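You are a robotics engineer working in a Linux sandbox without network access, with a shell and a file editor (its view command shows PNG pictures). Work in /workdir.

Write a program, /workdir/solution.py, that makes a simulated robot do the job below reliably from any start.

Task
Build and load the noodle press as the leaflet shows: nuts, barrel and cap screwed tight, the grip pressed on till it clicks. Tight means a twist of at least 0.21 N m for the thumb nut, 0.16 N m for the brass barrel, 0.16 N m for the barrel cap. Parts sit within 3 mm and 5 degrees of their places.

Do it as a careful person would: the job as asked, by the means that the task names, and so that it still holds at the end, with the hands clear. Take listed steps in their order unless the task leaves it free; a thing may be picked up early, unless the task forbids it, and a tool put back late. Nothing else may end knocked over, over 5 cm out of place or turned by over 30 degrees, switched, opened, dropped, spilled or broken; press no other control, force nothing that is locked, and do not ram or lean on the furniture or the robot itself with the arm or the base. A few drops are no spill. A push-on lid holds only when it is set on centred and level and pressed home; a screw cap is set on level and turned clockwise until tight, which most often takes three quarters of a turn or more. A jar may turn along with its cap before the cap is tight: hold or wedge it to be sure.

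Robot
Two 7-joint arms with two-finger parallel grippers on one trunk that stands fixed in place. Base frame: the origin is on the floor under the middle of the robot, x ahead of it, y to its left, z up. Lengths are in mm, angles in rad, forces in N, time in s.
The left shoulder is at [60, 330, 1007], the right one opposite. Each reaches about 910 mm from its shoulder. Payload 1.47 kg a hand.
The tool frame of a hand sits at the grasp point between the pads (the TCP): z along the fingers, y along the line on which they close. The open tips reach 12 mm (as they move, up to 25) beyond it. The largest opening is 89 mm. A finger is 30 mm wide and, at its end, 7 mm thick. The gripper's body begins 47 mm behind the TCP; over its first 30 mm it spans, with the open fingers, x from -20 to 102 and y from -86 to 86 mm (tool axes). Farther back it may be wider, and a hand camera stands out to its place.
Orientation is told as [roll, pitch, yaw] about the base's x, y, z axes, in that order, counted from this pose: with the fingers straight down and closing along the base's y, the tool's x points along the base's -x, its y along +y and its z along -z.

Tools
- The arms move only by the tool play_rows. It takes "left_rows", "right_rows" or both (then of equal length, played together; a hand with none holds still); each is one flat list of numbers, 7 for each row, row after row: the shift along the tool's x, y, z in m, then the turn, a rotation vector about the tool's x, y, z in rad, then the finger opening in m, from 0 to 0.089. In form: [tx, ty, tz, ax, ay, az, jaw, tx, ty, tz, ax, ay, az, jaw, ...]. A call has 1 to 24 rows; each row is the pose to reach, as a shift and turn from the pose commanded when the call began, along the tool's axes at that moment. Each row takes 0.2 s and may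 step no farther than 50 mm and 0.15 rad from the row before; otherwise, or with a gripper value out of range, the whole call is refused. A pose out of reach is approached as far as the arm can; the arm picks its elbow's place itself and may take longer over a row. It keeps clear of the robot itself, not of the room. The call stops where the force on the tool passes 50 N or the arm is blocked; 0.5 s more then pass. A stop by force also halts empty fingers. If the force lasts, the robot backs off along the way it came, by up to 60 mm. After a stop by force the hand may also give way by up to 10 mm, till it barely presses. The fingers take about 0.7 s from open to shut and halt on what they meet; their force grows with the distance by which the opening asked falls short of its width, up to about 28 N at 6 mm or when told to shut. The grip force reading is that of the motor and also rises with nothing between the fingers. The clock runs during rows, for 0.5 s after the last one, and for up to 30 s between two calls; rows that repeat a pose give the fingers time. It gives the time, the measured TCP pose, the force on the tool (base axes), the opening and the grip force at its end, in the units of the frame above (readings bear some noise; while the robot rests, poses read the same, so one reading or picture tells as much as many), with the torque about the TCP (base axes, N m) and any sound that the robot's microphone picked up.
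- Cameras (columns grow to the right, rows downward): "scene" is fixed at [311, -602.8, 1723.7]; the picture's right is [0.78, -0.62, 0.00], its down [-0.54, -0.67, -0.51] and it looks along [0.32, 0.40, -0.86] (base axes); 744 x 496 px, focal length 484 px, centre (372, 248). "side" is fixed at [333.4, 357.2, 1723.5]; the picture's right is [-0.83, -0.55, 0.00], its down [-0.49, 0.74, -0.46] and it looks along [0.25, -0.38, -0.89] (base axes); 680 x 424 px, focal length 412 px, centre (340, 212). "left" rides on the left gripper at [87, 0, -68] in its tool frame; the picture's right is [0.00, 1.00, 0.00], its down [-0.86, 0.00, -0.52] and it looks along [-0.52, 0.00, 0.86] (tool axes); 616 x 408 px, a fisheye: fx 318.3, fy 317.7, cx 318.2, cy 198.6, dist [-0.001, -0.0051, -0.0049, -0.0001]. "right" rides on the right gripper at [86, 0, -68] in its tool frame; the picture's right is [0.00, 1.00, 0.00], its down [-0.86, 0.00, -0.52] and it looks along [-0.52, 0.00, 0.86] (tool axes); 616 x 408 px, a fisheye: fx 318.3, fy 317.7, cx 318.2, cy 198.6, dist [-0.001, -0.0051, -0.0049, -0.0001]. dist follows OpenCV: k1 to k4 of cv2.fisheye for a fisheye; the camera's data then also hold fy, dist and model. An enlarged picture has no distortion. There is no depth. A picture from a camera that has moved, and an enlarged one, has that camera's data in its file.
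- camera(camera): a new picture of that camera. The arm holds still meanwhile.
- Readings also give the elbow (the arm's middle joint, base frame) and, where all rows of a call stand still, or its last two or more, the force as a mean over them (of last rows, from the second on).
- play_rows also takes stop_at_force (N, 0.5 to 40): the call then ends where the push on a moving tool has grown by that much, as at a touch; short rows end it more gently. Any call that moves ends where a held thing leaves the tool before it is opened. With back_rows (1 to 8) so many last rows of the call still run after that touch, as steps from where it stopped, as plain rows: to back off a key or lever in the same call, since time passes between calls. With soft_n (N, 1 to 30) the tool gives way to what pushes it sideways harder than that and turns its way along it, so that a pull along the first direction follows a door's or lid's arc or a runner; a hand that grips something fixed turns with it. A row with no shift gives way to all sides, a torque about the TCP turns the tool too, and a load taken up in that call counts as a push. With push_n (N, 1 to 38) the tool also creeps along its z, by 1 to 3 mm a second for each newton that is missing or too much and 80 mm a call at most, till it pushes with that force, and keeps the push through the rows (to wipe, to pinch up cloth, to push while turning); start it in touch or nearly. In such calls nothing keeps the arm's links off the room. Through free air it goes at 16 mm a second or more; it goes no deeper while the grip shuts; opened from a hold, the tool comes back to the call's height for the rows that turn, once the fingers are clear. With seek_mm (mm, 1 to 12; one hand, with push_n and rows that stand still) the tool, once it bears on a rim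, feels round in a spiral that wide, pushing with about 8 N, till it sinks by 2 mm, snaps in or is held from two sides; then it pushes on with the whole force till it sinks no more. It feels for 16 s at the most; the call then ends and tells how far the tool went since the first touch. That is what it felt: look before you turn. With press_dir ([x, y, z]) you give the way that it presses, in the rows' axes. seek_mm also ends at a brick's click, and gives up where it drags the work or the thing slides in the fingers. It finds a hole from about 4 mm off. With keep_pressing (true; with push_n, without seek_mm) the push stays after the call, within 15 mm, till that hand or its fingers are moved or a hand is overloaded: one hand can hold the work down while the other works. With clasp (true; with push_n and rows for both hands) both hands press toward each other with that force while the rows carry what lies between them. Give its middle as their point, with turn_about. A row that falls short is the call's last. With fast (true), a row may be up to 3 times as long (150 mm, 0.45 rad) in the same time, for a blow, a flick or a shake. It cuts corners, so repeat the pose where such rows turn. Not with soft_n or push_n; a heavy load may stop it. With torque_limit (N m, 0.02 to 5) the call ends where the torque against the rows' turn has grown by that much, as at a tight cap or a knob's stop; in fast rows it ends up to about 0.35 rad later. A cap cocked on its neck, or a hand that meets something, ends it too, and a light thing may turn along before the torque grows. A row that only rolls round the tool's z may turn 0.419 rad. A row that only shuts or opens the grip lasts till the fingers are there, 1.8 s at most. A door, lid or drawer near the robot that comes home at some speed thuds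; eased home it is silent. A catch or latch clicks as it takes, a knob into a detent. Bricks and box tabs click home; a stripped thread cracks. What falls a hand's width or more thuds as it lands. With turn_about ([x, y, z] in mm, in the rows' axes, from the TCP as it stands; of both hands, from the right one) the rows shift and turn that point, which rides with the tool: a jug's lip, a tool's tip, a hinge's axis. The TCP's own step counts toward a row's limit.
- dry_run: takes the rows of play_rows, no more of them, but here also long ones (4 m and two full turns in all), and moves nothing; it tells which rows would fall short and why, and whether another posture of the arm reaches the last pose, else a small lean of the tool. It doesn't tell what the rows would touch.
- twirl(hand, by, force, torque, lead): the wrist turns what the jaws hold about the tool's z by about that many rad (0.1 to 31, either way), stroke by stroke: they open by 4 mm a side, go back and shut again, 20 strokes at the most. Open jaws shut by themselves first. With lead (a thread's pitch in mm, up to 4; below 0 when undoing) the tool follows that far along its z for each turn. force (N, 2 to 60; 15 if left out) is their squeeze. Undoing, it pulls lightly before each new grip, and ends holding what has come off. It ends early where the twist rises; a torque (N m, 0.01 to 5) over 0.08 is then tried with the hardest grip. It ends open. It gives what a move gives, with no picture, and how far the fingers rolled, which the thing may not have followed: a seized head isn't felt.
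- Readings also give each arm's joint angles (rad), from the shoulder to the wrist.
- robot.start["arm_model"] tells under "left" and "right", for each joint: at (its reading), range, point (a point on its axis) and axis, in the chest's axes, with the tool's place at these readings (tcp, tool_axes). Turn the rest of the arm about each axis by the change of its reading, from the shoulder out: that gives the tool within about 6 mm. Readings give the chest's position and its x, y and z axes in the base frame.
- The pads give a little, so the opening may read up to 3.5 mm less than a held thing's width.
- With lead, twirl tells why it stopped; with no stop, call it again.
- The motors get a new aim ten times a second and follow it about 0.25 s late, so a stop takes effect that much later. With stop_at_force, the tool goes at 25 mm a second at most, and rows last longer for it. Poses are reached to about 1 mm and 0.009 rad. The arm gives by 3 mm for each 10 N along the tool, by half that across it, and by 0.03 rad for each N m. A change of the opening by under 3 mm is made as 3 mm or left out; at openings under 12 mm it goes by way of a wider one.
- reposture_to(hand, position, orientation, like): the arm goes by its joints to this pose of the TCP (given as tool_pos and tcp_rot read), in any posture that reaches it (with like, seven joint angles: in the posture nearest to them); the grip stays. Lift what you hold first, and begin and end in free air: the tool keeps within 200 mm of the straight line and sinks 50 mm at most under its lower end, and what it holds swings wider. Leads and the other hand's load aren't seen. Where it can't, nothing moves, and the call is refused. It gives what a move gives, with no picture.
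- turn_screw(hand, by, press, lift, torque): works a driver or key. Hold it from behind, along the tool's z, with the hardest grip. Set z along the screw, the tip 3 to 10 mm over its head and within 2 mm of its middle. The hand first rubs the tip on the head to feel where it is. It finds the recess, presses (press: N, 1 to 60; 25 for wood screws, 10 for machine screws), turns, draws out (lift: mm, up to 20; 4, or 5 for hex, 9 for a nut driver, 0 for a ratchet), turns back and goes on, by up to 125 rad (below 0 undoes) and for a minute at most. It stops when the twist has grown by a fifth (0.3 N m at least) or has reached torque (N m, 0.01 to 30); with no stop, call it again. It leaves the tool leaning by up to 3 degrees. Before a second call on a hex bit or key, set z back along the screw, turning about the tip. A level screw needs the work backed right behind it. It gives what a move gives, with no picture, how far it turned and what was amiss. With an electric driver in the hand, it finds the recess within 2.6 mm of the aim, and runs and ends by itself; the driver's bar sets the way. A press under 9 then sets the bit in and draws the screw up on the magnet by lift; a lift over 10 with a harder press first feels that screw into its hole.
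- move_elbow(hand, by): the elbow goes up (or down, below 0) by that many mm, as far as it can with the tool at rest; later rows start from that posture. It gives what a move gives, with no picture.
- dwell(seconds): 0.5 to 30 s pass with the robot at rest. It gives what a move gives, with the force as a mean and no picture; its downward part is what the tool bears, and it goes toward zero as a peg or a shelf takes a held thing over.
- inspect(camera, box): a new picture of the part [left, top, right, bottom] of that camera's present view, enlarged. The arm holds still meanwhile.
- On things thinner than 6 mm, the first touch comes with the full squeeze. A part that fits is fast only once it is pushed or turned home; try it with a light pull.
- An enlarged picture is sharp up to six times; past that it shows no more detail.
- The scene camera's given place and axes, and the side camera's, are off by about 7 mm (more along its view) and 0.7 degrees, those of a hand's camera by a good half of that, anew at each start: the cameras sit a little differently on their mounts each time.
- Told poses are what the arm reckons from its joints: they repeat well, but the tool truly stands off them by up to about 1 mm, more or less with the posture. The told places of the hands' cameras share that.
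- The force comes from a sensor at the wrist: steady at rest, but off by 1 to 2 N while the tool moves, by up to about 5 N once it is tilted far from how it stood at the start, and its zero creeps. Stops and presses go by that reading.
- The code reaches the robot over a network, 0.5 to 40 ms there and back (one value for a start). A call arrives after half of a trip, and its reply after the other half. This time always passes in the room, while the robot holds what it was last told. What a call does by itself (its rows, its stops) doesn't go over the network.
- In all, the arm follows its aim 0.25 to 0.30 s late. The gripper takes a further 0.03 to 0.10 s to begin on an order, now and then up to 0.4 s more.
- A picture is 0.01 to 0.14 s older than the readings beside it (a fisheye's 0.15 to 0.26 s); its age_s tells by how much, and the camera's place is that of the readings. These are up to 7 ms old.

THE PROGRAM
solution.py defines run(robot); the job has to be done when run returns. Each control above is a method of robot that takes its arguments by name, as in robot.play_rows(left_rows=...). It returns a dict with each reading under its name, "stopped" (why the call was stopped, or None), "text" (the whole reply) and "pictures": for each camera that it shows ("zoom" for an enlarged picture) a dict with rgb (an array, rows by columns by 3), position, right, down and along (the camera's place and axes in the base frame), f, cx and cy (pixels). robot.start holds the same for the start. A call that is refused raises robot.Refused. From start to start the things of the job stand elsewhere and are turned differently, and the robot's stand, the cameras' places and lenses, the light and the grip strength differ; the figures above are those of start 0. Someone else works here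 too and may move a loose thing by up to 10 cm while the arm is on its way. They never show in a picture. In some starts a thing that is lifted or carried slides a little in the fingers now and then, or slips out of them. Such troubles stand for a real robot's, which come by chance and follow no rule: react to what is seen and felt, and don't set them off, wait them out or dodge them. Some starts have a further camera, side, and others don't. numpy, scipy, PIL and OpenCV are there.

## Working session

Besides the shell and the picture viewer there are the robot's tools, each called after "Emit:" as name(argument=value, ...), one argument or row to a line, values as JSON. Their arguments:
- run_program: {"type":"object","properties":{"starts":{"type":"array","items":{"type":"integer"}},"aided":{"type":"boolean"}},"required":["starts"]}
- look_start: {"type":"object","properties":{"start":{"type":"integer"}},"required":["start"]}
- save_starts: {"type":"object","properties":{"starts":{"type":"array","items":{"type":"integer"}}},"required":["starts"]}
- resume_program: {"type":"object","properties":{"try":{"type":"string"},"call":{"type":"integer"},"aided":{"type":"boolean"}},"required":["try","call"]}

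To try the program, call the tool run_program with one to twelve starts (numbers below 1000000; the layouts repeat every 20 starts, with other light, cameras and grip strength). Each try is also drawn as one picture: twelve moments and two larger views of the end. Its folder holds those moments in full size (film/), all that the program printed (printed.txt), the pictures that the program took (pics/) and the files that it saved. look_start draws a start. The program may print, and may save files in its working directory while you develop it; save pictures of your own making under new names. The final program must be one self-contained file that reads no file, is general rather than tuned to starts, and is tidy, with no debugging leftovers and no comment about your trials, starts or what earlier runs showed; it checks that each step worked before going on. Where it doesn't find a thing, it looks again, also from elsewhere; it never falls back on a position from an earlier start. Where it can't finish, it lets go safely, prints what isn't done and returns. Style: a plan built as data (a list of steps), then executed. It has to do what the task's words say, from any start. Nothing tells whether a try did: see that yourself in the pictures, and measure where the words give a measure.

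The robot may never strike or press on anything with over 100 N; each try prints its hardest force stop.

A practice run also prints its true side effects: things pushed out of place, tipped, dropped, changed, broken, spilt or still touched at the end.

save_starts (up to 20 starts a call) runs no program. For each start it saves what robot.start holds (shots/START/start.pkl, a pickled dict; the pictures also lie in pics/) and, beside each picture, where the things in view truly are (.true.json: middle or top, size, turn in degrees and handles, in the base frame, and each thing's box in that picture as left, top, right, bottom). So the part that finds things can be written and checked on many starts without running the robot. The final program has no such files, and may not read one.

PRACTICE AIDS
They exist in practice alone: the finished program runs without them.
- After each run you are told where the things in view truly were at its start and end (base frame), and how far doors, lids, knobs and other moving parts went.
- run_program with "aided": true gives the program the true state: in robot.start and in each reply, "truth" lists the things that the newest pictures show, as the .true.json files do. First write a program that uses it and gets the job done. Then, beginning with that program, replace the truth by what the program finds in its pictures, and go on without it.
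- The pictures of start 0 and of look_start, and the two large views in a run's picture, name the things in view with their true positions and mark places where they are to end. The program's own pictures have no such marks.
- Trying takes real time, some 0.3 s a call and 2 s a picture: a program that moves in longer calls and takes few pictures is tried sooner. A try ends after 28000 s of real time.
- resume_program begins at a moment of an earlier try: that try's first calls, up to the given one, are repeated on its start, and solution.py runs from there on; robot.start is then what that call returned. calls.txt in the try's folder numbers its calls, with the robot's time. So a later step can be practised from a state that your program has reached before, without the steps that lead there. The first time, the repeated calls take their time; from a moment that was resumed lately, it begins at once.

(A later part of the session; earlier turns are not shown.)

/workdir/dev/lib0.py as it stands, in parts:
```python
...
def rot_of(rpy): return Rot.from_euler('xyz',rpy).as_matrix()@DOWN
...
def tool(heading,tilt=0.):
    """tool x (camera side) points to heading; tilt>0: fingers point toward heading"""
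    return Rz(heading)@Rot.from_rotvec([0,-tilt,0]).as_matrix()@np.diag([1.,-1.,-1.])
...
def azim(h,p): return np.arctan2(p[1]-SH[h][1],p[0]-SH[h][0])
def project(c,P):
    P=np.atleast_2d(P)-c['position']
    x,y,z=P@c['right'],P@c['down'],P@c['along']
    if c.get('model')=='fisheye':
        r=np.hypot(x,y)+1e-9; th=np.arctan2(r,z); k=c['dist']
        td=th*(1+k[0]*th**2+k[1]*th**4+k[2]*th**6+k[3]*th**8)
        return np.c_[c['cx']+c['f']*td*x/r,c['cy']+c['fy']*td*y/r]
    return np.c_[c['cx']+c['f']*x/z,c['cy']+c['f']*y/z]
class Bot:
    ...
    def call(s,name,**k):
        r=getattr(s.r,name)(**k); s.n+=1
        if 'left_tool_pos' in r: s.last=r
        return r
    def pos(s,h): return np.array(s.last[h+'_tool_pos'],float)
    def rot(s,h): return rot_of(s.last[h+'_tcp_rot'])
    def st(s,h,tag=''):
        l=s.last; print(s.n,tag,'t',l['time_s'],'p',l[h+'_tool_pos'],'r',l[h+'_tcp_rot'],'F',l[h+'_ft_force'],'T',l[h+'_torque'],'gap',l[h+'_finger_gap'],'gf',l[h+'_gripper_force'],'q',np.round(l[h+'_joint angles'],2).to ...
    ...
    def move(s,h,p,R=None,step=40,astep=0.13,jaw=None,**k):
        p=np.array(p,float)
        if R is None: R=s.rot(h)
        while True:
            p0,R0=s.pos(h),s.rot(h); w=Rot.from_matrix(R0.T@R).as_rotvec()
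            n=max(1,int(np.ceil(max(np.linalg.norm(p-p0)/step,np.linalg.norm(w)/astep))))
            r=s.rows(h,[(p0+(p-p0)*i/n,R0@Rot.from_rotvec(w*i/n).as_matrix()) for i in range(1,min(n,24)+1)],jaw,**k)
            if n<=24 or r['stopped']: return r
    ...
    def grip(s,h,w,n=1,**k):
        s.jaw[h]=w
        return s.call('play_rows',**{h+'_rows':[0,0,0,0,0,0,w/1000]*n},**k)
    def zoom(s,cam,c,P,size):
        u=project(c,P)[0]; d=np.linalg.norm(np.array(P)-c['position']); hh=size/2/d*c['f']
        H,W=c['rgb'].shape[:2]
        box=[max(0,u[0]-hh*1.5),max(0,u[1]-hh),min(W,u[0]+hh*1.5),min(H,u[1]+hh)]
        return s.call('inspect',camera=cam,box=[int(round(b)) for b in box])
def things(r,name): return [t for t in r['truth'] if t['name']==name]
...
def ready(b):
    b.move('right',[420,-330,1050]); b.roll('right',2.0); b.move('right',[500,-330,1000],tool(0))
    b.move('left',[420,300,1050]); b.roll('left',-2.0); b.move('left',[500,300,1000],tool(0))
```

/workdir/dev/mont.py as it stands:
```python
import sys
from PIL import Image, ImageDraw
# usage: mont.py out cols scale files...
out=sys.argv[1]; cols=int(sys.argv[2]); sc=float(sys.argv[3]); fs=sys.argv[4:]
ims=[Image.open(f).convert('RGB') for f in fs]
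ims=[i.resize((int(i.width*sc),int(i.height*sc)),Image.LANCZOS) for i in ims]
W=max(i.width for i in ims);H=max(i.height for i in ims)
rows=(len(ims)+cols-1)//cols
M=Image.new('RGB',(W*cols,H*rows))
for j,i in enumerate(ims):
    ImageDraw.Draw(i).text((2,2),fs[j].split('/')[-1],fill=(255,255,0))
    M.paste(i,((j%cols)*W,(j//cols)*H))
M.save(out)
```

Emit:
run_program(
  starts=[0],
  aided=true,
)

```text
start 0: the program ran to its end; ended at 317 s after 184 calls; force stops 0; side effects: none; picture: runs/004_start0/film.png
truly, at the start (base frame, mm): press base middle [675.0, -100.0, 799.0], turned -90.0 degrees; catching cup middle [770.0, -299.0, 756.0], turned -97.0 degrees; press yoke middle [666.0, 112.0, 750.0], turned 128.0 degrees; press leg middle [578.0, 302.0, 787.0], turned -98.0 degrees; press leg middle [627.0, 295.0, 787.0], turned -98.0 degrees; press leg middle [677.0, 288.0, 787.0], turned -98.0 degrees; noodle die middle [574.0, -296.0, 748.0], turned -30.0 degrees; dough roll middle [657.0, -289.0, 757.0], turned -127.0 degrees; press plunger middle [650.0, -458.0, 783.0], turned 67.0 degrees; thumb nut middle [810.0, 49.0, 748.0], turned -130.0 degrees; thumb nut middle [523.0, 173.0, 748.0], turned -12.0 degrees; thumb nut middle [828.0, 130.0, 748.0], turned 9.0 degrees; brass barrel middle [538.0, -526.0, 767.0], turned -42.0 degrees; barrel cap middle [656.0, -368.0, 748.0], turned -159.0 degrees; plunger grip middle [886.0, -314.0, 755.0], turned -43.0 degrees
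truly, at the end (base frame, mm): press base middle [675.0, -100.0, 799.0], turned -90.0 degrees; catching cup middle [783.0, -356.0, 756.0], turned -93.0 degrees; press yoke middle [665.0, 101.0, 750.0], turned 128.0 degrees; press leg middle [578.0, 302.0, 787.0], turned -98.0 degrees; press leg middle [627.0, 295.0, 787.0], turned -98.0 degrees; press leg middle [677.0, 288.0, 787.0], turned -98.0 degrees; noodle die middle [575.0, -297.0, 748.0], turned -30.0 degrees; dough roll middle [706.0, -248.0, 757.0], turned -132.0 degrees; press plunger middle [640.0, -457.0, 783.0], turned 67.0 degrees; thumb nut middle [810.0, 49.0, 748.0], turned -130.0 degrees; thumb nut middle [524.0, 173.0, 748.0], turned -11.0 degrees; thumb nut middle [828.0, 130.0, 748.0], turned 9.0 degrees; brass barrel middle [536.0, -529.0, 767.0], turned -96.0 degrees; barrel cap middle [654.0, -370.0, 748.0], turned -156.0 degrees; plunger grip middle [886.0, -314.0, 755.0], turned -43.0 degrees; peg board middle [627.0, 295.0, 754.0], turned -98.0 degrees
824.9] r [0.002, -0.007, 3.084] F [-0.1, -0.2, 0.4] T [0.0, -0.01, 0.0] gap 18.2 gf 18.9 q [0.29, 0.36, -0.25, 2.02, 0.13, 0.78, -0.09] stop None
148 thumb nut at [523.  173.  771.6] t 256.9 p [522.4, 173.0, 770.4] r [0.0, 0.004, 2.808] F [-0.6, 0.1, -0.3] T [-0.01, -0.07, 0.0] gap 55.1 gf 0.1 q [0.4, 0.38, -0.08, 2.17, 0.05, 0.58, -0.04] stop None
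149 grip t 258.5 p [522.8, 173.1, 771.1] r [0.0, 0.002, 2.808] F [-0.3, 0.0, 0.2] T [0.0, -0.05, 0.0] gap 29.7 gf 27.4 q [0.4, 0.38, -0.08, 2.17, 0.05, 0.59, -0.04] stop None
151 up t 261.1 p [522.3, 173.7, 941.8] r [-0.003, 0.0, 2.817] F [0.2, -0.2, 0.1] T [0.03, 0.02, 0.0] gap 29.7 gf 27.2 q [0.4, 0.09, -0.08, 2.01, 0.0, 1.04, 0.0] stop None
152 show t 265.1 p [605.9, 208.6, 1238.0] r [3.135, 0.967, -0.506] F [0.4, -4.3, 0.0] T [-0.36, 0.05, 0.4] gap 29.7 gf 27.6 q [2.12, -1.04, -1.65, 2.28, -0.61, -1.17, -0.66] stop None
154 show t 267.0 p [615.1, 201.9, 1231.0] r [-3.14, 0.262, -0.501] F [0.7, -5.3, 0.1] T [-0.8, -0.04, 0.12] gap 29.7 gf 27.7 q [2.68, -1.57, -1.66, 1.44, -1.44, -1.42, -0.49] stop None
164 down t 281.2 p [523.6, 172.9, 771.4] r [-0.005, -0.007, 2.81] F [0.1, -0.1, -0.3] T [0.03, 0.01, 0.0] gap 29.7 gf 27.4 q [0.3, 0.39, 0.03, 2.16, -0.03, 0.6, 0.02] stop None
170 press yoke at [666.  112.  776.3] t 291.8 p [666.5, 111.6, 778.6] r [-0.004, 0.005, 2.794] F [-0.4, -0.6, 2.4] T [0.14, -0.03, 0.01] gap 70.0 gf 0.2 q [0.31, 0.81, 0.05, 1.42, -0.05, 0.91, 0.03] stop None
171 grip t 293.3 p [669.2, 113.4, 784.2] r [-0.005, 0.012, 2.799] F [0.8, 2.1, 9.8] T [0.19, -0.07, -0.01] gap 37.6 gf 1.8 q [0.31, 0.8, 0.04, 1.41, -0.05, 0.92, 0.03] stop None
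173 up t 296.1 p [664.9, 110.9, 938.7] r [0.005, -0.007, 2.796] F [0.0, -0.2, 0.0] T [0.03, 0.01, 0.0] gap 37.0 gf 0.0 q [0.3, 0.65, 0.06, 1.21, -0.03, 1.29, 0.02] stop None
174 show t 300.9 p [606.7, 207.4, 1237.7] r [3.131, 0.974, -0.517] F [0.1, -4.4, 0.8] T [-0.32, 0.14, 0.42] gap 37.0 gf 0.1 q [0.04, -0.17, 0.05, 2.39, 2.79, 1.31, -2.79] stop None
176 show t 302.7 p [615.7, 202.2, 1231.4] r [-3.138, 0.262, -0.499] F [0.8, -6.0, 0.5] T [-0.88, -0.04, 0.15] gap 37.0 gf 0.1 q [0.12, 0.45, 0.06, 2.08, 3.0, 2.27, -2.93] stop None
181 down t 312.3 p [665.8, 112.1, 784.3] r [-0.005, 0.005, 2.792] F [-0.1, -0.6, 0.8] T [0.06, -0.06, 0.0] gap 37.0 gf 0.1 q [0.19, 0.81, 0.21, 1.42, -0.2, 0.93, 0.11] stop stopped in row 1 (left hand): the force on the tool changed by as much as was asked; the commanded pose now lies on the row's line, as far along as the tool got
```

```bash
cd /workdir; grep -v -E ' show | down ' runs/004_start0/printed.txt | sed 's/ r \[[^]]*\]//; s/ q \[[^]]*\]//; s/ T \[[^]]*\]//' | cut -c1-220; ls runs/004_start0/pics/*zoom.png | wc -l; python3 - <<'EOF'
from PIL import Image, ImageDraw
import glob
fs=sorted(glob.glob('/workdir/runs/004_start0/pics/*zoom.png'))
M=Image.new('RGB',(1488,248*6))
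for j,f in enumerate(fs):
    i=Image.open(f).convert('RGB').resize((372,248),Image.LANCZOS); ImageDraw.Draw(i).text((2,2),f.split('/')[-1],fill=(255,255,0)); M.paste(i,((j%4)*372,(j//4)*248))
M.save('/tmp/a.png')
EOF
```

```text
9 noodle die at [ 574.  -296.   772.8] t 17.2 p [573.6, -295.5, 772.2] F [0.2, 0.1, 0.0] gap 64.7 gf 0.1 stop None
10 grip t 19.1 p [573.7, -295.5, 773.0] F [0.2, -0.1, -0.1] gap 39.3 gf 27.5 stop None
12 up t 22.7 p [574.2, -295.9, 941.7] F [-0.1, 0.0, -1.0] gap 39.3 gf 27.3 stop None
26 dough roll at [ 657.  -289.   782.1] t 49.2 p [657.6, -288.5, 781.7] F [0.2, -0.3, -0.2] gap 61.7 gf 0.0 stop None
43 42.2 0.0 right joints allow a turn about the tool's z of: [3.491, -3.665]
40 39.6 0.0 right joints allow a turn about the tool's z of: [3.491, -3.665]
37 36.3 0.1 right joints allow a turn about the tool's z of: [3.491, -3.665]
34 33.7 0.0 right joints allow a turn about the tool's z of: [3.491, -3.665]
30 grip t 53.9 p [657.5, -288.5, 781.7] F [0.1, -0.1, -0.1] gap 33.7 gf 0.0 stop None
32 up t 57.4 p [657.3, -289.3, 950.9] F [0.0, 0.0, -0.2] gap 33.7 gf 0.1 stop None
46 press plunger at [ 650.  -458.   819.9] t 83.3 p [650.0, -458.8, 819.2] F [0.0, -0.1, -0.2] gap 36.3 gf 0.1 stop None
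47 grip t 84.9 p [650.0, -458.8, 818.9] F [-0.1, 0.0, 0.1] gap 10.9 gf 19.3 stop None
49 up t 87.5 p [650.6, -457.3, 990.2] F [0.0, -0.1, -0.8] gap 10.9 gf 18.4 stop None
63 barrel cap at [ 656.  -368.   765.5] t 112.6 p [655.4, -368.3, 764.0] F [-0.4, -0.4, 0.3] gap 81.2 gf 0.0 stop None
64 grip t 114.2 p [655.5, -368.3, 764.3] F [0.4, -0.1, -0.1] gap 56.1 gf 27.5 stop None
66 up t 116.8 p [656.6, -368.0, 936.0] F [0.0, -0.2, -1.7] gap 56.1 gf 27.5 stop None
80 catching cup at [ 769.  -299.   774.9] t 142.5 p [769.4, -299.3, 773.9] F [-0.5, 0.0, 0.0] gap 88.8 gf 0.2 stop None
81 grip t 143.8 p [769.6, -299.1, 774.2] F [-1.2, -0.4, 2.5] gap 80.5 gf 27.7 stop None
83 up t 146.7 p [768.0, -299.0, 944.2] F [-0.3, -0.2, -0.4] gap 80.5 gf 27.6 stop None
97 plunger grip at [ 877.2 -314.2  776.6] t 169.9 p [675.4, -323.4, 959.4] F [-0.3, -0.3, 0.6] gap 68.6 gf 0.0 stop None
98 grip t 171.5 p [675.4, -323.1, 959.6] F [-0.3, -0.2, 0.0] gap 35.6 gf 0.1 stop None
100 up t 173.4 p [675.9, -323.8, 959.5] F [-0.4, -0.2, 0.1] gap 35.6 gf 0.0 stop None
114 brass barrel at [ 538.  -526.   776.8] t 198.8 p [537.5, -526.1, 776.9] F [0.0, -0.1, 0.1] gap 72.9 gf 0.0 stop None
115 grip t 200.3 p [537.7, -525.9, 777.1] F [0.3, 1.3, 1.0] gap 48.8 gf 24.4 stop None
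117 up t 203.8 p [539.1, -525.6, 946.1] F [-0.3, -0.2, -3.7] gap 48.8 gf 24.3 stop None
131 press leg at [578. 302. 825.] t 229.0 p [577.1, 301.6, 825.3] F [0.0, 0.0, 0.0] gap 43.2 gf 0.1 stop None
132 grip t 230.6 p [577.7, 302.4, 824.8] F [-0.1, -0.1, 0.1] gap 18.2 gf 18.7 stop None
134 up t 234.8 p [578.0, 302.2, 995.3] F [0.0, 0.1, -0.5] gap 18.2 gf 19.3 stop None
148 thumb nut at [523.  173.  771.6] t 256.9 p [522.4, 173.0, 770.4] F [-0.6, 0.1, -0.3] gap 55.1 gf 0.1 stop None
149 grip t 258.5 p [522.8, 173.1, 771.1] F [-0.3, 0.0, 0.2] gap 29.7 gf 27.4 stop None
151 up t 261.1 p [522.3, 173.7, 941.8] F [0.2, -0.2, 0.1] gap 29.7 gf 27.2 stop None
170 press yoke at [666.  112.  776.3] t 291.8 p [666.5, 111.6, 778.6] F [-0.4, -0.6, 2.4] gap 70.0 gf 0.2 stop None
171 grip t 293.3 p [669.2, 113.4, 784.2] F [0.8, 2.1, 9.8] gap 37.6 gf 1.8 stop None
173 up t 296.1 p [664.9, 110.9, 938.7] F [0.0, -0.2, 0.0] gap 37.0 gf 0.0 stop None
23
```

View /tmp/a.png

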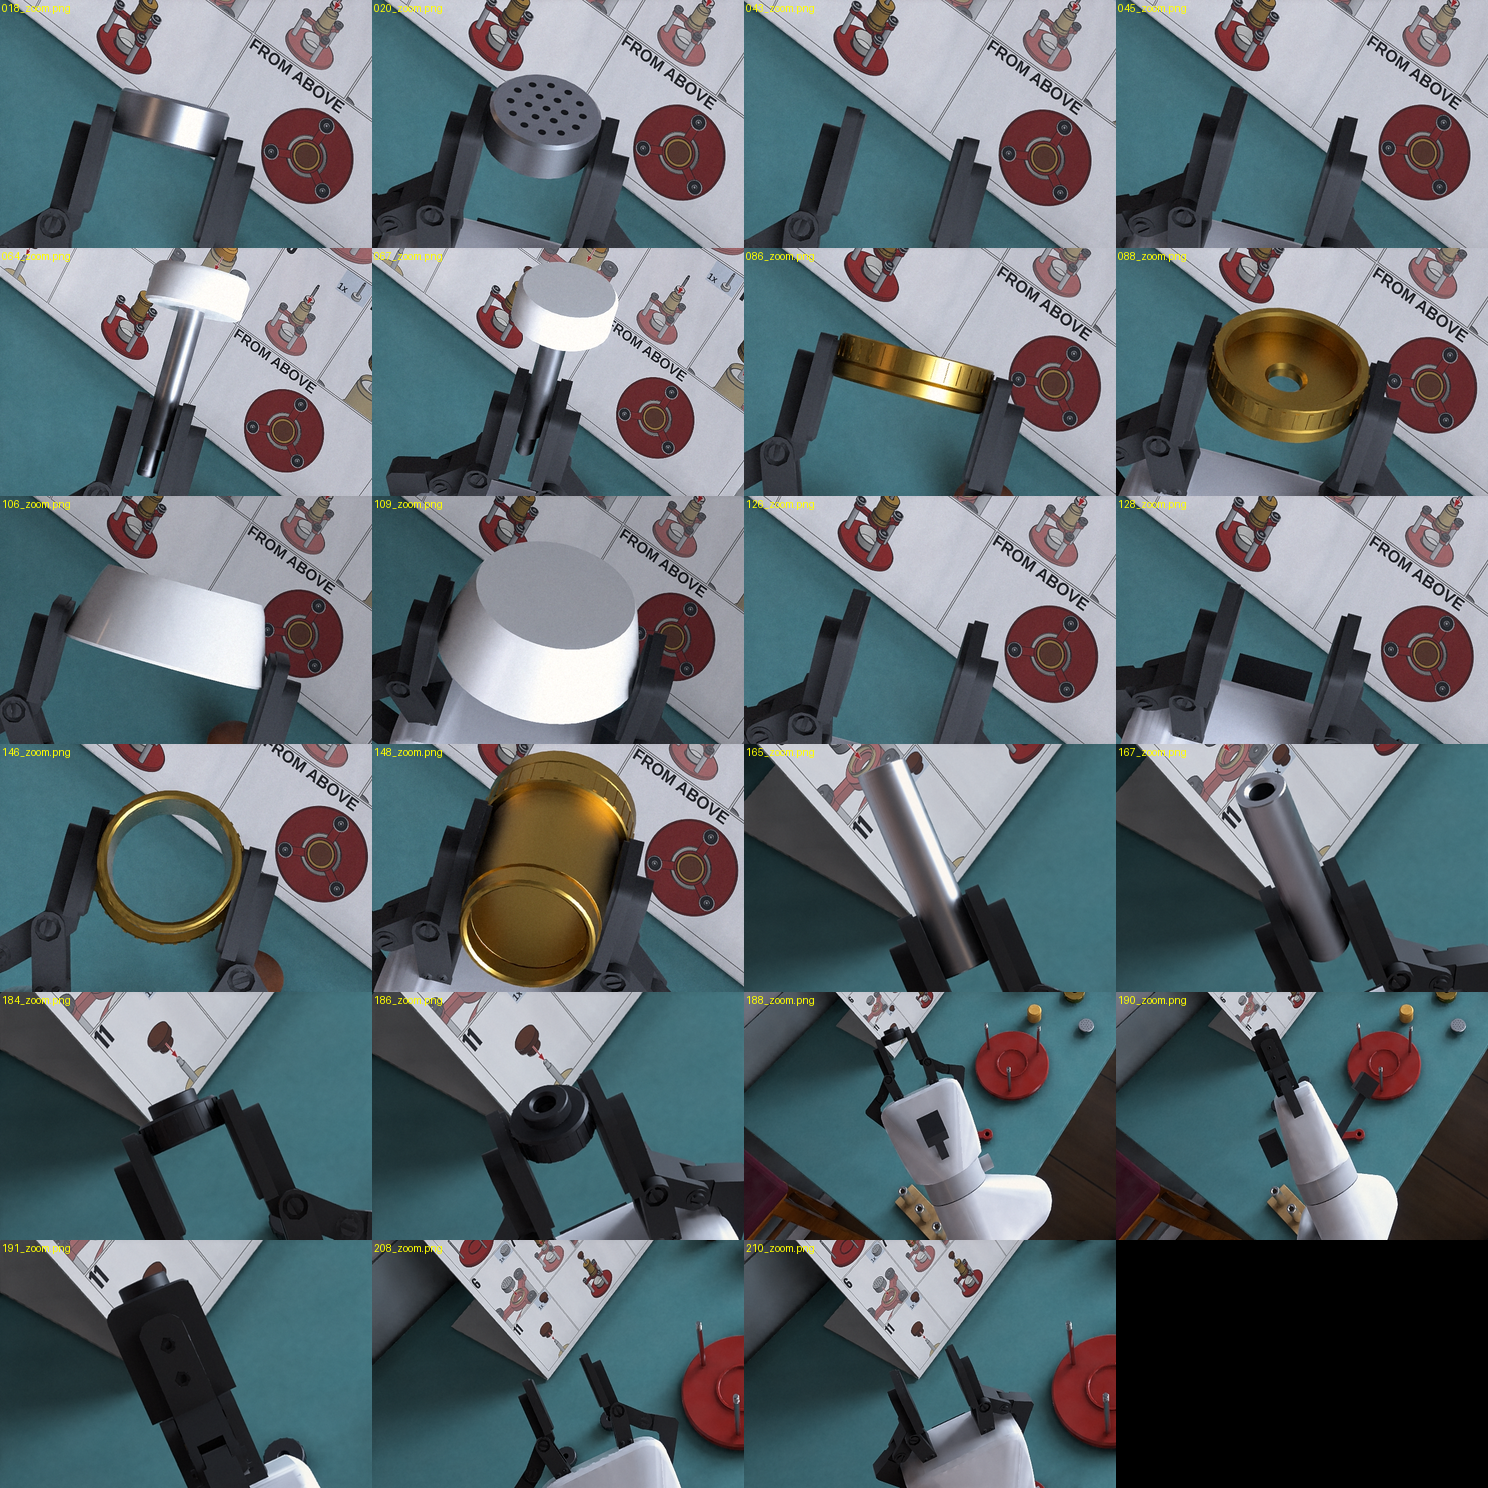

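```bash
cd /workdir; grep -E '^(8[0-9]|9[0-9]|10[0-9]|12[0-9]|14[0-2]) ' runs/004_start0/printed.txt | sed 's/ T \[[^]]*\]//' | cut -c1-260; sed -n '88,100p' runs/004_start0/calls.txt; head -c 900 /dev/null
```

```text
80 catching cup at [ 769.  -299.   774.9] t 142.5 p [769.4, -299.3, 773.9] r [-0.005, 0.136, -3.094] F [-0.5, 0.0, 0.0] gap 88.8 gf 0.2 q [-0.17, 1.0, 0.35, 1.16, -0.36, 0.89, 0.17] stop None
81 grip t 143.8 p [769.6, -299.1, 774.2] r [-0.005, 0.138, -3.094] F [-1.2, -0.4, 2.5] gap 80.5 gf 27.7 q [-0.17, 1.0, 0.35, 1.16, -0.36, 0.89, 0.17] stop None
83 up t 146.7 p [768.0, -299.0, 944.2] r [0.002, 0.14, -3.103] F [-0.3, -0.2, -0.4] gap 80.5 gf 27.6 q [-0.16, 0.84, 0.4, 0.96, -0.32, 1.25, 0.14] stop None
84 show t 151.3 p [608.5, -408.1, 1235.3] r [-3.136, 0.765, 0.587] F [-0.3, -0.1, -0.8] gap 80.5 gf 28.0 q [-1.3, 1.35, 1.43, 1.92, -1.41, -1.01, 0.0] stop None
86 show t 153.2 p [618.8, -400.6, 1230.5] r [-3.142, 0.07, 0.578] F [-0.5, 0.5, -1.0] gap 80.5 gf 28.0 q [-0.61, 1.6, 1.54, 1.04, -1.59, -1.55, 0.14] stop None
91 down t 161.8 p [716.1, -330.9, 1026.5] r [-0.101, 0.587, -2.981] F [-0.1, 0.0, -0.7] gap 79.5 gf 24.9 q [-0.1, 0.95, 0.01, 0.45, -2.89, -1.2, 2.82] stop None
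97 plunger grip at [ 877.2 -314.2  776.6] t 169.9 p [675.4, -323.4, 959.4] r [-0.004, 0.295, -3.133] F [-0.3, -0.3, 0.6] gap 68.6 gf 0.0 q [0.21, 1.23, -1.55, 0.48, -1.66, -1.58, 2.85] stop None
98 grip t 171.5 p [675.4, -323.1, 959.6] r [-0.003, 0.297, -3.131] F [-0.3, -0.2, 0.0] gap 35.6 gf 0.1 q [0.21, 1.23, -1.55, 0.49, -1.66, -1.58, 2.84] stop None
100 up t 173.4 p [675.9, -323.8, 959.5] r [-0.003, 0.298, -3.131] F [-0.4, -0.2, 0.1] gap 35.6 gf 0.0 q [0.21, 1.23, -1.55, 0.48, -1.66, -1.58, 2.85] stop None
101 show t 178.2 p [615.3, -403.0, 1231.4] r [3.14, 0.297, 0.578] F [0.1, 0.0, -0.3] gap 35.6 gf 0.1 q [-0.79, 1.27, 1.12, 1.43, -1.21, -1.65, 0.08] stop None
103 show t 179.6 p [619.8, -397.7, 1229.8] r [-3.138, -0.061, 0.58] F [-0.5, -0.1, -1.2] gap 35.6 gf 0.1 q [-0.31, 1.6, 1.56, 0.52, -1.55, -1.66, 0.37] stop None
108 down t 190.1 p [807.4, -335.9, 993.5] r [-0.065, 0.857, -3.046] F [-0.4, 0.0, 0.1] gap 35.6 gf 0.1 q [-0.06, 1.05, -0.22, 0.46, -2.61, -0.84, 2.74] stop None
120 show t 210.2 p [616.8, -401.2, 1230.5] r [-3.138, 0.206, 0.588] F [-0.1, 0.3, -3.7] gap 48.8 gf 23.9 q [-0.73, 1.37, 1.21, 1.3, -1.28, -1.65, 0.09] stop None
125 down t 221.3 p [538.3, -526.3, 777.2] r [0.002, 0.0, 2.403] F [-0.1, -1.0, -1.3] gap 48.8 gf 24.1 q [0.07, 1.1, -0.94, 1.31, -2.24, -1.17, 2.94] stop None
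142 down t 249.5 p [578.2, 302.1, 824.9] r [0.002, -0.007, 3.084] F [-0.1, -0.2, 0.4] gap 18.2 gf 18.9 q [0.29, 0.36, -0.25, 2.02, 0.13, 0.78, -0.09] stop None
88 156.4 s play_rows
89 158.8 s play_rows
90 160.4 s play_rows
91 161.8 s play_rows
92 162.8 s play_rows
93 163.6 s play_rows
94 165.6 s play_rows
95 167.8 s play_rows
96 169.0 s play_rows
97 169.9 s play_rows
98 171.5 s play_rows
99 172.3 s play_rows
100 173.4 s play_rows
```

View /workdir/runs/004_start0/film.png

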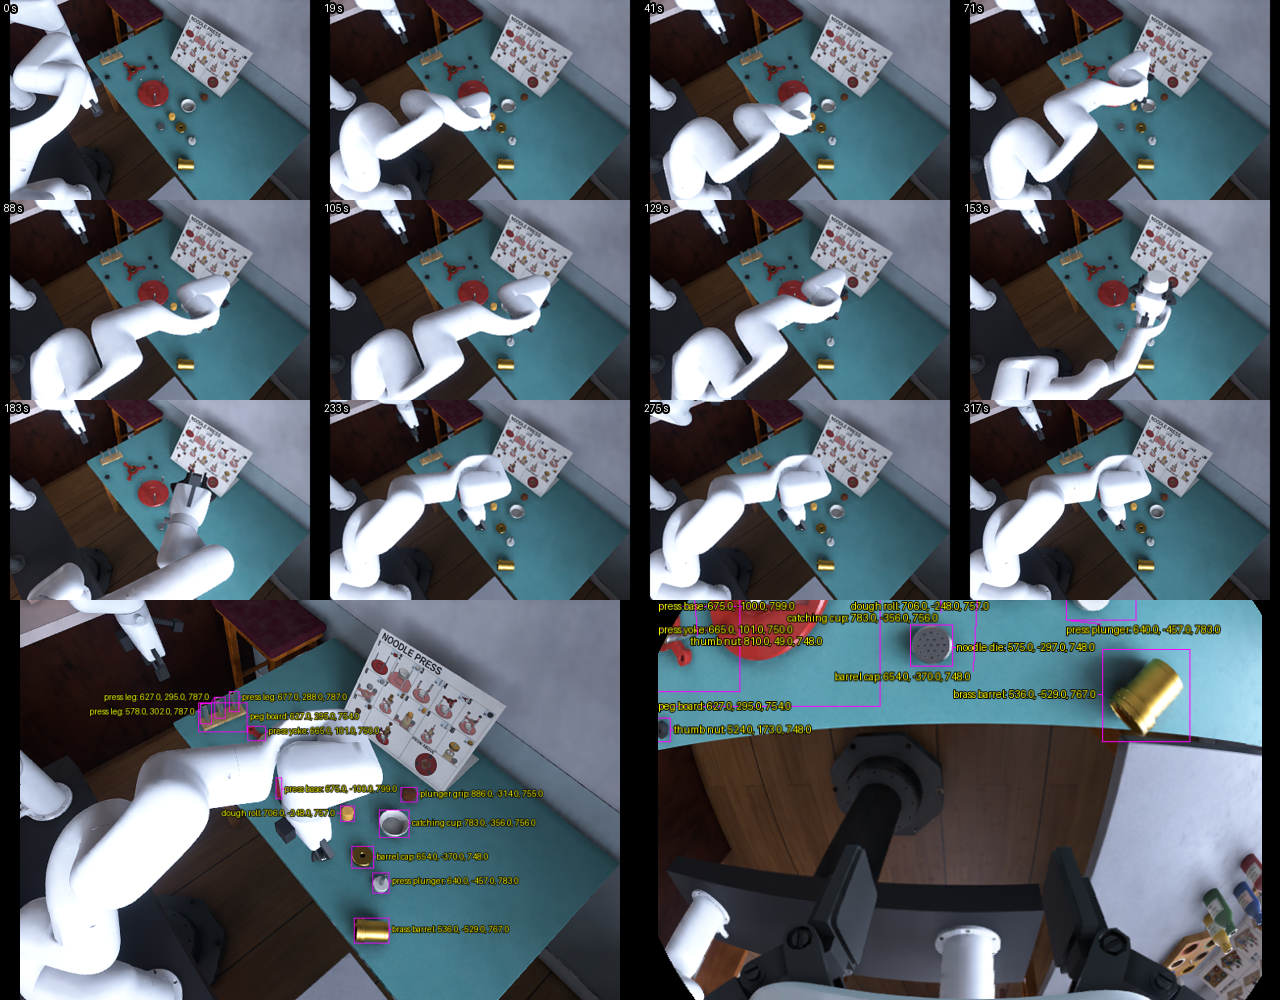

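```bash
cd /workdir; cat > dev/prof.py <<'EOF'
import re,glob,json,sys
sys.path.insert(0,'dev')
from lib0 import *
def load(f):
    c=json.load(open(f.replace('.png','.json')))
    for k in('position','right','down','along'): c[k]=np.array(c[k],float)
    c['rgb']=cv2.imread(f)[:,:,::-1].copy(); return c
def plane(c,o,ex,ey,W,H,k):
    xs,ys=np.meshgrid((np.arange(int(W*k))/k-W/2),(np.arange(int(H*k))/k-H/2))
    P=o+xs.reshape(-1,1)*ex+ys.reshape(-1,1)*ey
    u=(project(c,P)-0.5).astype(np.float32).reshape(xs.shape+(2,))
    im=cv2.remap(c['rgb'],u[...,0],u[...,1],cv2.INTER_CUBIC)
    im=(255*(im/255.)**0.7).astype(np.uint8)
    for x in range(-int(W/2)//5*5,int(W/2),5):
        for y in range(-int(H/2)//5*5,int(H/2),5):
            cv2.circle(im,(int((x+W/2)*k),int((y+H/2)*k)),2 if x%10==0 and y%10==0 else 1,(0,255,0) if x and y else (255,0,255),-1)
    return im
if __name__=='__main__':
    L=[l for l in open('runs/004_start0/printed.txt') if ' show ' in l]
    ims=[]
    for n,f,zc in((0,'018',20),(4,'064',40),(6,'086',10),(8,'106',10),(14,'165',35),(16,'184',0)):
        l=L[n]; p=np.array(eval(re.search(r' p (\[.*?\])',l)[1])); R=rot_of(eval(re.search(r' r (\[.*?\])',l)[1]))
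        c=load(f'runs/004_start0/pics/{f}_zoom.png')
        ims.append(plane(c,p+R[:,2]*zc,R[:,1],R[:,2],100,100,5.5))
    cv2.imwrite('/tmp/a.png',np.vstack([np.hstack(ims[:3]),np.hstack(ims[3:])])[:,:,::-1])
EOF
python3 dev/prof.py
```

```text
(no output)
```

View /tmp/a.png

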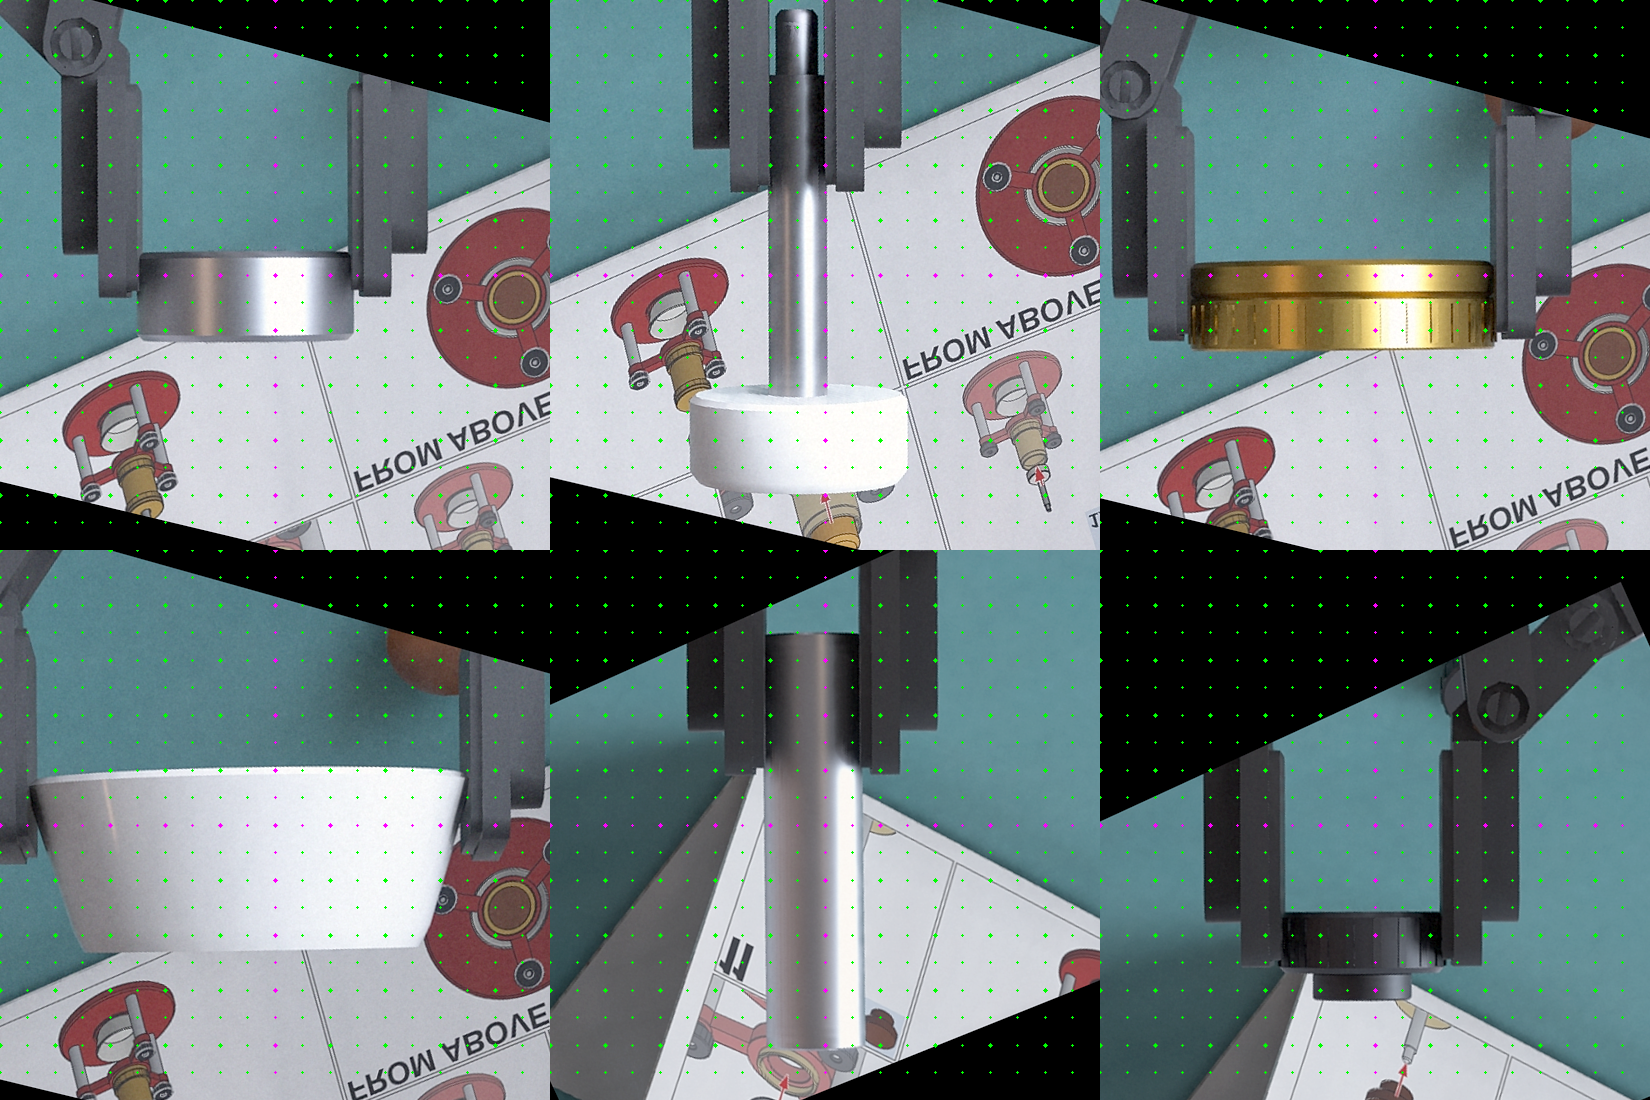

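```bash
cd /workdir; cat > dev/e3.py <<'EOF'
def run(robot):
    b=Bot(robot); S=robot.start; ready(b); h='right'; out=[]
    B=things(S,'press base')[0]; P=np.array(B['centre'])
    b.move(h,[600,-250,950],tool(0.2)); b.st(h); b.call('dwell',seconds=1); b.st(h); b.call('dwell',seconds=1); b.st(h)
    for d in ([0.3,0,0],)*3+([-0.3,0,0],)*3+([0,0.3,0],)*3+([0,-1,0],[0,0,0.5],[0,0,0.5],[0,0,-5],[0,0,-5],[0,0,5]):
        p0=b.pos(h); b.move(h,p0+d); p1=b.pos(h); b.call('dwell',seconds=0.5); print(d,(p1-p0).round(1),(b.pos(h)-p0).round(1),b.last[h+'_tcp_rot'],b.last[h+'_ft_force'])
    a=azim(h,P)
    for z,hd,tl,off in ((900,0,0,0),(900,1.2,0,0),(900,2.4,0,0),(980,2.4,0,0),(980,0,0,0),(980,-2.4,0,0),(900,-2.4,0,0),(900,-1.2,0,0),(900,0,0.5,0),(900,0,0,50),(900,0,0,-50)):
        b.move(h,[P[0],P[1]+off,z],tool(a+hd,tl)); b.call('dwell',seconds=0.7)
        r=b.call('camera',camera=h); c=r['pictures'][h]
        r=b.zoom(h,c,[P[0],P[1],800],190)
        out.append((b.pos(h),b.rot(h),b.last[h+'_joint angles'],c,r['pictures']['zoom'],r['truth']))
    pickle.dump(out,open('cal.pkl','wb'))
    print(things(r,'press base'))
    y=np.radians(B['yaw']+90); studs=[P+72*np.array([np.cos(y+k*2*np.pi/3),np.sin(y+k*2*np.pi/3),0]) for k in range(3)]
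    s=min(studs,key=lambda s:s[0]); s[2]=800
    R=tool(np.arctan2(*(s-P)[1::-1])+np.pi)
    b.move(h,s+[0,0,120],R,jaw=30); b.move(h,s+[0,0,10],R,stop_at_force=8); b.st(h); b.grip(h,0); b.st(h)
    for i in range(6):
        b.move(h,b.pos(h)+[-2,0,0],R,stop_at_force=12); b.call('dwell',seconds=0.5); b.st(h)
        if abs(b.last[h+'_ft_force'][0])>22: break
    else:
        b.move(h,b.pos(h)+[-55,0,0],R,step=5,stop_at_force=12); b.st(h)
    b.grip(h,30); b.move(h,b.pos(h)+[0,0,120],R)
EOF
cat dev/lib0.py dev/e3.py > solution.py
```

```text
(no output)
```

Emit:
run_program(
  starts=[10],
  aided=true,
)

```text
start 10: the program ran to its end; ended at 109 s after 101 calls; force stops 0; side effects: none; picture: runs/005_start10/film.png
truly, at the start (base frame, mm): press base middle [675.0, -150.0, 799.0], turned -90.0 degrees; catching cup middle [731.0, -474.0, 756.0], turned 20.0 degrees; press yoke middle [730.0, 79.0, 750.0], turned -145.0 degrees; press leg middle [645.0, 254.0, 787.0], turned -89.0 degrees; press leg middle [695.0, 254.0, 787.0], turned -89.0 degrees; press leg middle [745.0, 255.0, 787.0], turned -89.0 degrees; noodle die middle [858.0, -104.0, 748.0], turned -14.0 degrees; dough roll middle [568.0, -468.0, 757.0], turned -162.0 degrees; press plunger middle [850.0, -292.0, 783.0], turned -172.0 degrees; thumb nut middle [585.0, 78.0, 748.0], turned -117.0 degrees; thumb nut middle [517.0, 72.0, 748.0], turned 117.0 degrees; thumb nut middle [531.0, -11.0, 748.0], turned 28.0 degrees; brass barrel middle [761.0, -308.0, 767.0], turned -70.0 degrees; barrel cap middle [652.0, -352.0, 748.0], turned 101.0 degrees; plunger grip middle [579.0, -573.0, 755.0], turned -131.0 degrees
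truly, at the end (base frame, mm): press base middle [658.0, -148.0, 799.0], turned -79.0 degrees; catching cup middle [731.0, -474.0, 756.0], turned 20.0 degrees; press yoke middle [730.0, 79.0, 750.0], turned -145.0 degrees; press leg middle [645.0, 254.0, 787.0], turned -89.0 degrees; press leg middle [695.0, 254.0, 787.0], turned -89.0 degrees; press leg middle [745.0, 255.0, 787.0], turned -89.0 degrees; noodle die middle [858.0, -104.0, 748.0], turned -14.0 degrees; dough roll middle [568.0, -468.0, 757.0], turned -162.0 degrees; press plunger middle [850.0, -292.0, 783.0], turned -172.0 degrees; thumb nut middle [585.0, 78.0, 748.0], turned -117.0 degrees; thumb nut middle [517.0, 72.0, 748.0], turned 117.0 degrees; thumb nut middle [531.0, -11.0, 748.0], turned 28.0 degrees; brass barrel middle [761.0, -308.0, 767.0], turned -70.0 degrees; barrel cap middle [652.0, -352.0, 748.0], turned 101.0 degrees; plunger grip middle [579.0, -573.0, 755.0], turned -131.0 degrees; peg board middle [695.0, 254.0, 754.0], turned -89.0 degrees
, 0.1, 0.1]
[0, -1, 0] [-0.3 -0.7  0.2] [-0.3 -0.7  0.1] [0.0, 0.004, -2.942] [-0.3, 0.2, 0.1]
[0, 0, 0.5] [-0.1 -0.2  0.8] [-0.1 -0.2  0.7] [0.0, 0.004, -2.942] [-0.2, 0.0, 0.3]
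[0, 0, 0.5] [0. 0. 0.] [0. 0. 0.] [0.0, 0.004, -2.942] [-0.3, 0.1, 0.0]
[0, 0, -5] [ 0.3  0.2 -4.7] [ 0.3  0.2 -4.5] [0.0, 0.004, -2.942] [0.1, 0.2, 0.0]
[0, 0, -5] [-0.3 -0.4 -5.2] [-0.3 -0.3 -4.9] [0.0, 0.004, -2.942] [0.0, 0.1, 0.1]
[0, 0, 5] [-0.1  0.2  5. ] [0.3 0.3 4.9] [0.0, 0.004, -2.942] [-0.2, 0.3, 0.0]
[{'name': 'press base', 'centre': [675.0, -150.0, 799.0], 'size': [184.0, 184.0, 118.0], 'yaw': -90.0, 'tilt': 0, 'foot_top_z': [740.0, 858.0]}]
85  t 93.1 p [638.7, -88.6, 812.5] r [-0.004, 0.0, 2.094] F [-0.6, -0.1, 0.7] T [0.03, -0.04, -0.02] gap 29.6 gf 0.0 q [0.65, 0.72, -0.34, 1.5, 0.27, 0.96, 1.28] stop stopped in row 3 (right hand): the force on the tool changed by as much as was asked; the commanded pose now lies on the row's line, as far along as the tool got
86  t 94.3 p [639.2, -88.1, 812.5] r [-0.004, 0.0, 2.096] F [-0.4, -0.2, 0.4] T [0.03, 0.0, 0.02] gap 8.2 gf 27.6 q [0.65, 0.73, -0.34, 1.5, 0.27, 0.96, 1.28] stop None
88  t 96.1 p [639.2, -88.1, 812.6] r [-0.002, 0.002, 2.088] F [5.1, 1.1, 0.1] T [0.03, -0.06, 0.0] gap 8.2 gf 27.8 q [0.65, 0.73, -0.34, 1.49, 0.27, 0.96, 1.29] stop None
90  t 97.9 p [638.8, -88.2, 812.6] r [0.002, 0.001, 2.094] F [7.3, 2.0, 0.1] T [0.04, -0.19, -0.01] gap 8.2 gf 28.1 q [0.65, 0.73, -0.34, 1.49, 0.27, 0.97, 1.29] stop None
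92  t 99.7 p [636.5, -88.7, 812.3] r [-0.003, -0.002, 2.094] F [7.5, 1.1, 0.0] T [0.04, -0.2, 0.0] gap 8.2 gf 28.2 q [0.65, 0.72, -0.34, 1.51, 0.27, 0.95, 1.28] stop None
94  t 101.5 p [635.4, -89.0, 812.2] r [-0.002, 0.002, 2.094] F [9.2, 1.0, 0.1] T [0.02, -0.17, 0.04] gap 8.2 gf 27.5 q [0.66, 0.71, -0.34, 1.52, 0.27, 0.95, 1.29] stop None
96  t 103.2 p [633.1, -89.3, 812.4] r [-0.002, 0.002, 2.094] F [9.5, 1.0, -0.1] T [0.0, -0.15, 0.03] gap 8.2 gf 28.0 q [0.66, 0.71, -0.34, 1.53, 0.27, 0.95, 1.29] stop None
98  t 105.0 p [631.3, -89.5, 812.6] r [-0.002, 0.002, 2.094] F [9.6, 0.3, -0.1] T [-0.02, -0.14, 0.05] gap 8.2 gf 28.4 q [0.66, 0.7, -0.34, 1.54, 0.27, 0.94, 1.29] stop None
99  t 106.7 p [610.1, -91.8, 812.4] r [0.007, 0.005, 2.094] F [-12.6, -3.3, 4.8] T [0.06, -0.2, 0.03] gap 8.2 gf 28.5 q [0.7, 0.64, -0.35, 1.64, 0.25, 0.91, 1.3] stop stopped in row 6 (right hand): the force on the tool changed by as much as was asked; the commanded pose now lies on the row's line, as far along as the tool got
```

```bash
cd /workdir; head -14 runs/005_start10/printed.txt | cut -c1-150; ls runs/005_start10; python3 dev/mont.py /tmp/a.png 4 0.6 runs/005_start10/pics/*zoom.png
```

```text
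7  t 13.2 p [601.0, -250.4, 950.3] r [0.002, 0.0, -2.941] F [0.3, -0.1, 0.2] T [0.04, 0.02, 0.0] gap 88.9 gf 0.1 q [0.42, 0.28, -0.31, 1.75, 0.09, 1.1
8  t 14.8 p [600.4, -250.2, 950.0] r [0.0, 0.004, -2.942] F [0.0, 0.0, -0.1] T [0.0, 0.0, 0.0] gap 88.9 gf 0.1 q [0.42, 0.28, -0.31, 1.76, 0.09, 1.12,
9  t 16.3 p [600.4, -250.2, 950.0] r [0.0, 0.004, -2.942] F [-0.2, -0.1, -0.1] T [0.0, -0.03, 0.0] gap 88.9 gf 0.1 q [0.42, 0.28, -0.31, 1.76, 0.09, 1
[0.3, 0, 0] [0. 0. 0.] [0. 0. 0.] [0.0, 0.004, -2.942] [-0.1, 0.0, -0.1]
[0.3, 0, 0] [0. 0. 0.] [0. 0. 0.] [0.0, 0.004, -2.942] [-0.2, 0.0, 0.0]
[0.3, 0, 0] [ 0.7 -0.5  0. ] [ 0.6 -0.4  0.1] [0.0, 0.004, -2.942] [-0.1, 0.2, 0.2]
[-0.3, 0, 0] [0. 0. 0.] [0. 0. 0.] [0.0, 0.004, -2.942] [0.0, 0.2, 0.0]
[-0.3, 0, 0] [-0.5  0.5  0.3] [-0.5  0.4  0.2] [0.0, 0.004, -2.942] [-0.1, 0.0, 0.0]
[-0.3, 0, 0] [0. 0. 0.] [0. 0. 0.] [0.0, 0.004, -2.942] [-0.1, 0.1, 0.0]
[0, 0.3, 0] [0. 0. 0.] [0. 0. 0.] [0.0, 0.004, -2.942] [-0.1, 0.2, 0.1]
[0, 0.3, 0] [ 0.2  0.8 -0.3] [ 0.2  0.8 -0.2] [0.0, 0.004, -2.942] [-0.2, 0.1, 0.1]
[0, 0.3, 0] [0. 0. 0.] [0. 0. 0.] [0.0, 0.004, -2.942] [-0.1, 0.1, 0.1]
[0, -1, 0] [-0.3 -0.7  0.2] [-0.3 -0.7  0.1] [0.0, 0.004, -2.942] [-0.3, 0.2, 0.1]
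[0, 0, 0.5] [-0.1 -0.2  0.8] [-0.1 -0.2  0.7] [0.0, 0.004, -2.942] [-0.2, 0.0, 0.3]
cal.pkl
calls.txt
film
film.png
pics
printed.txt
solution.py
```

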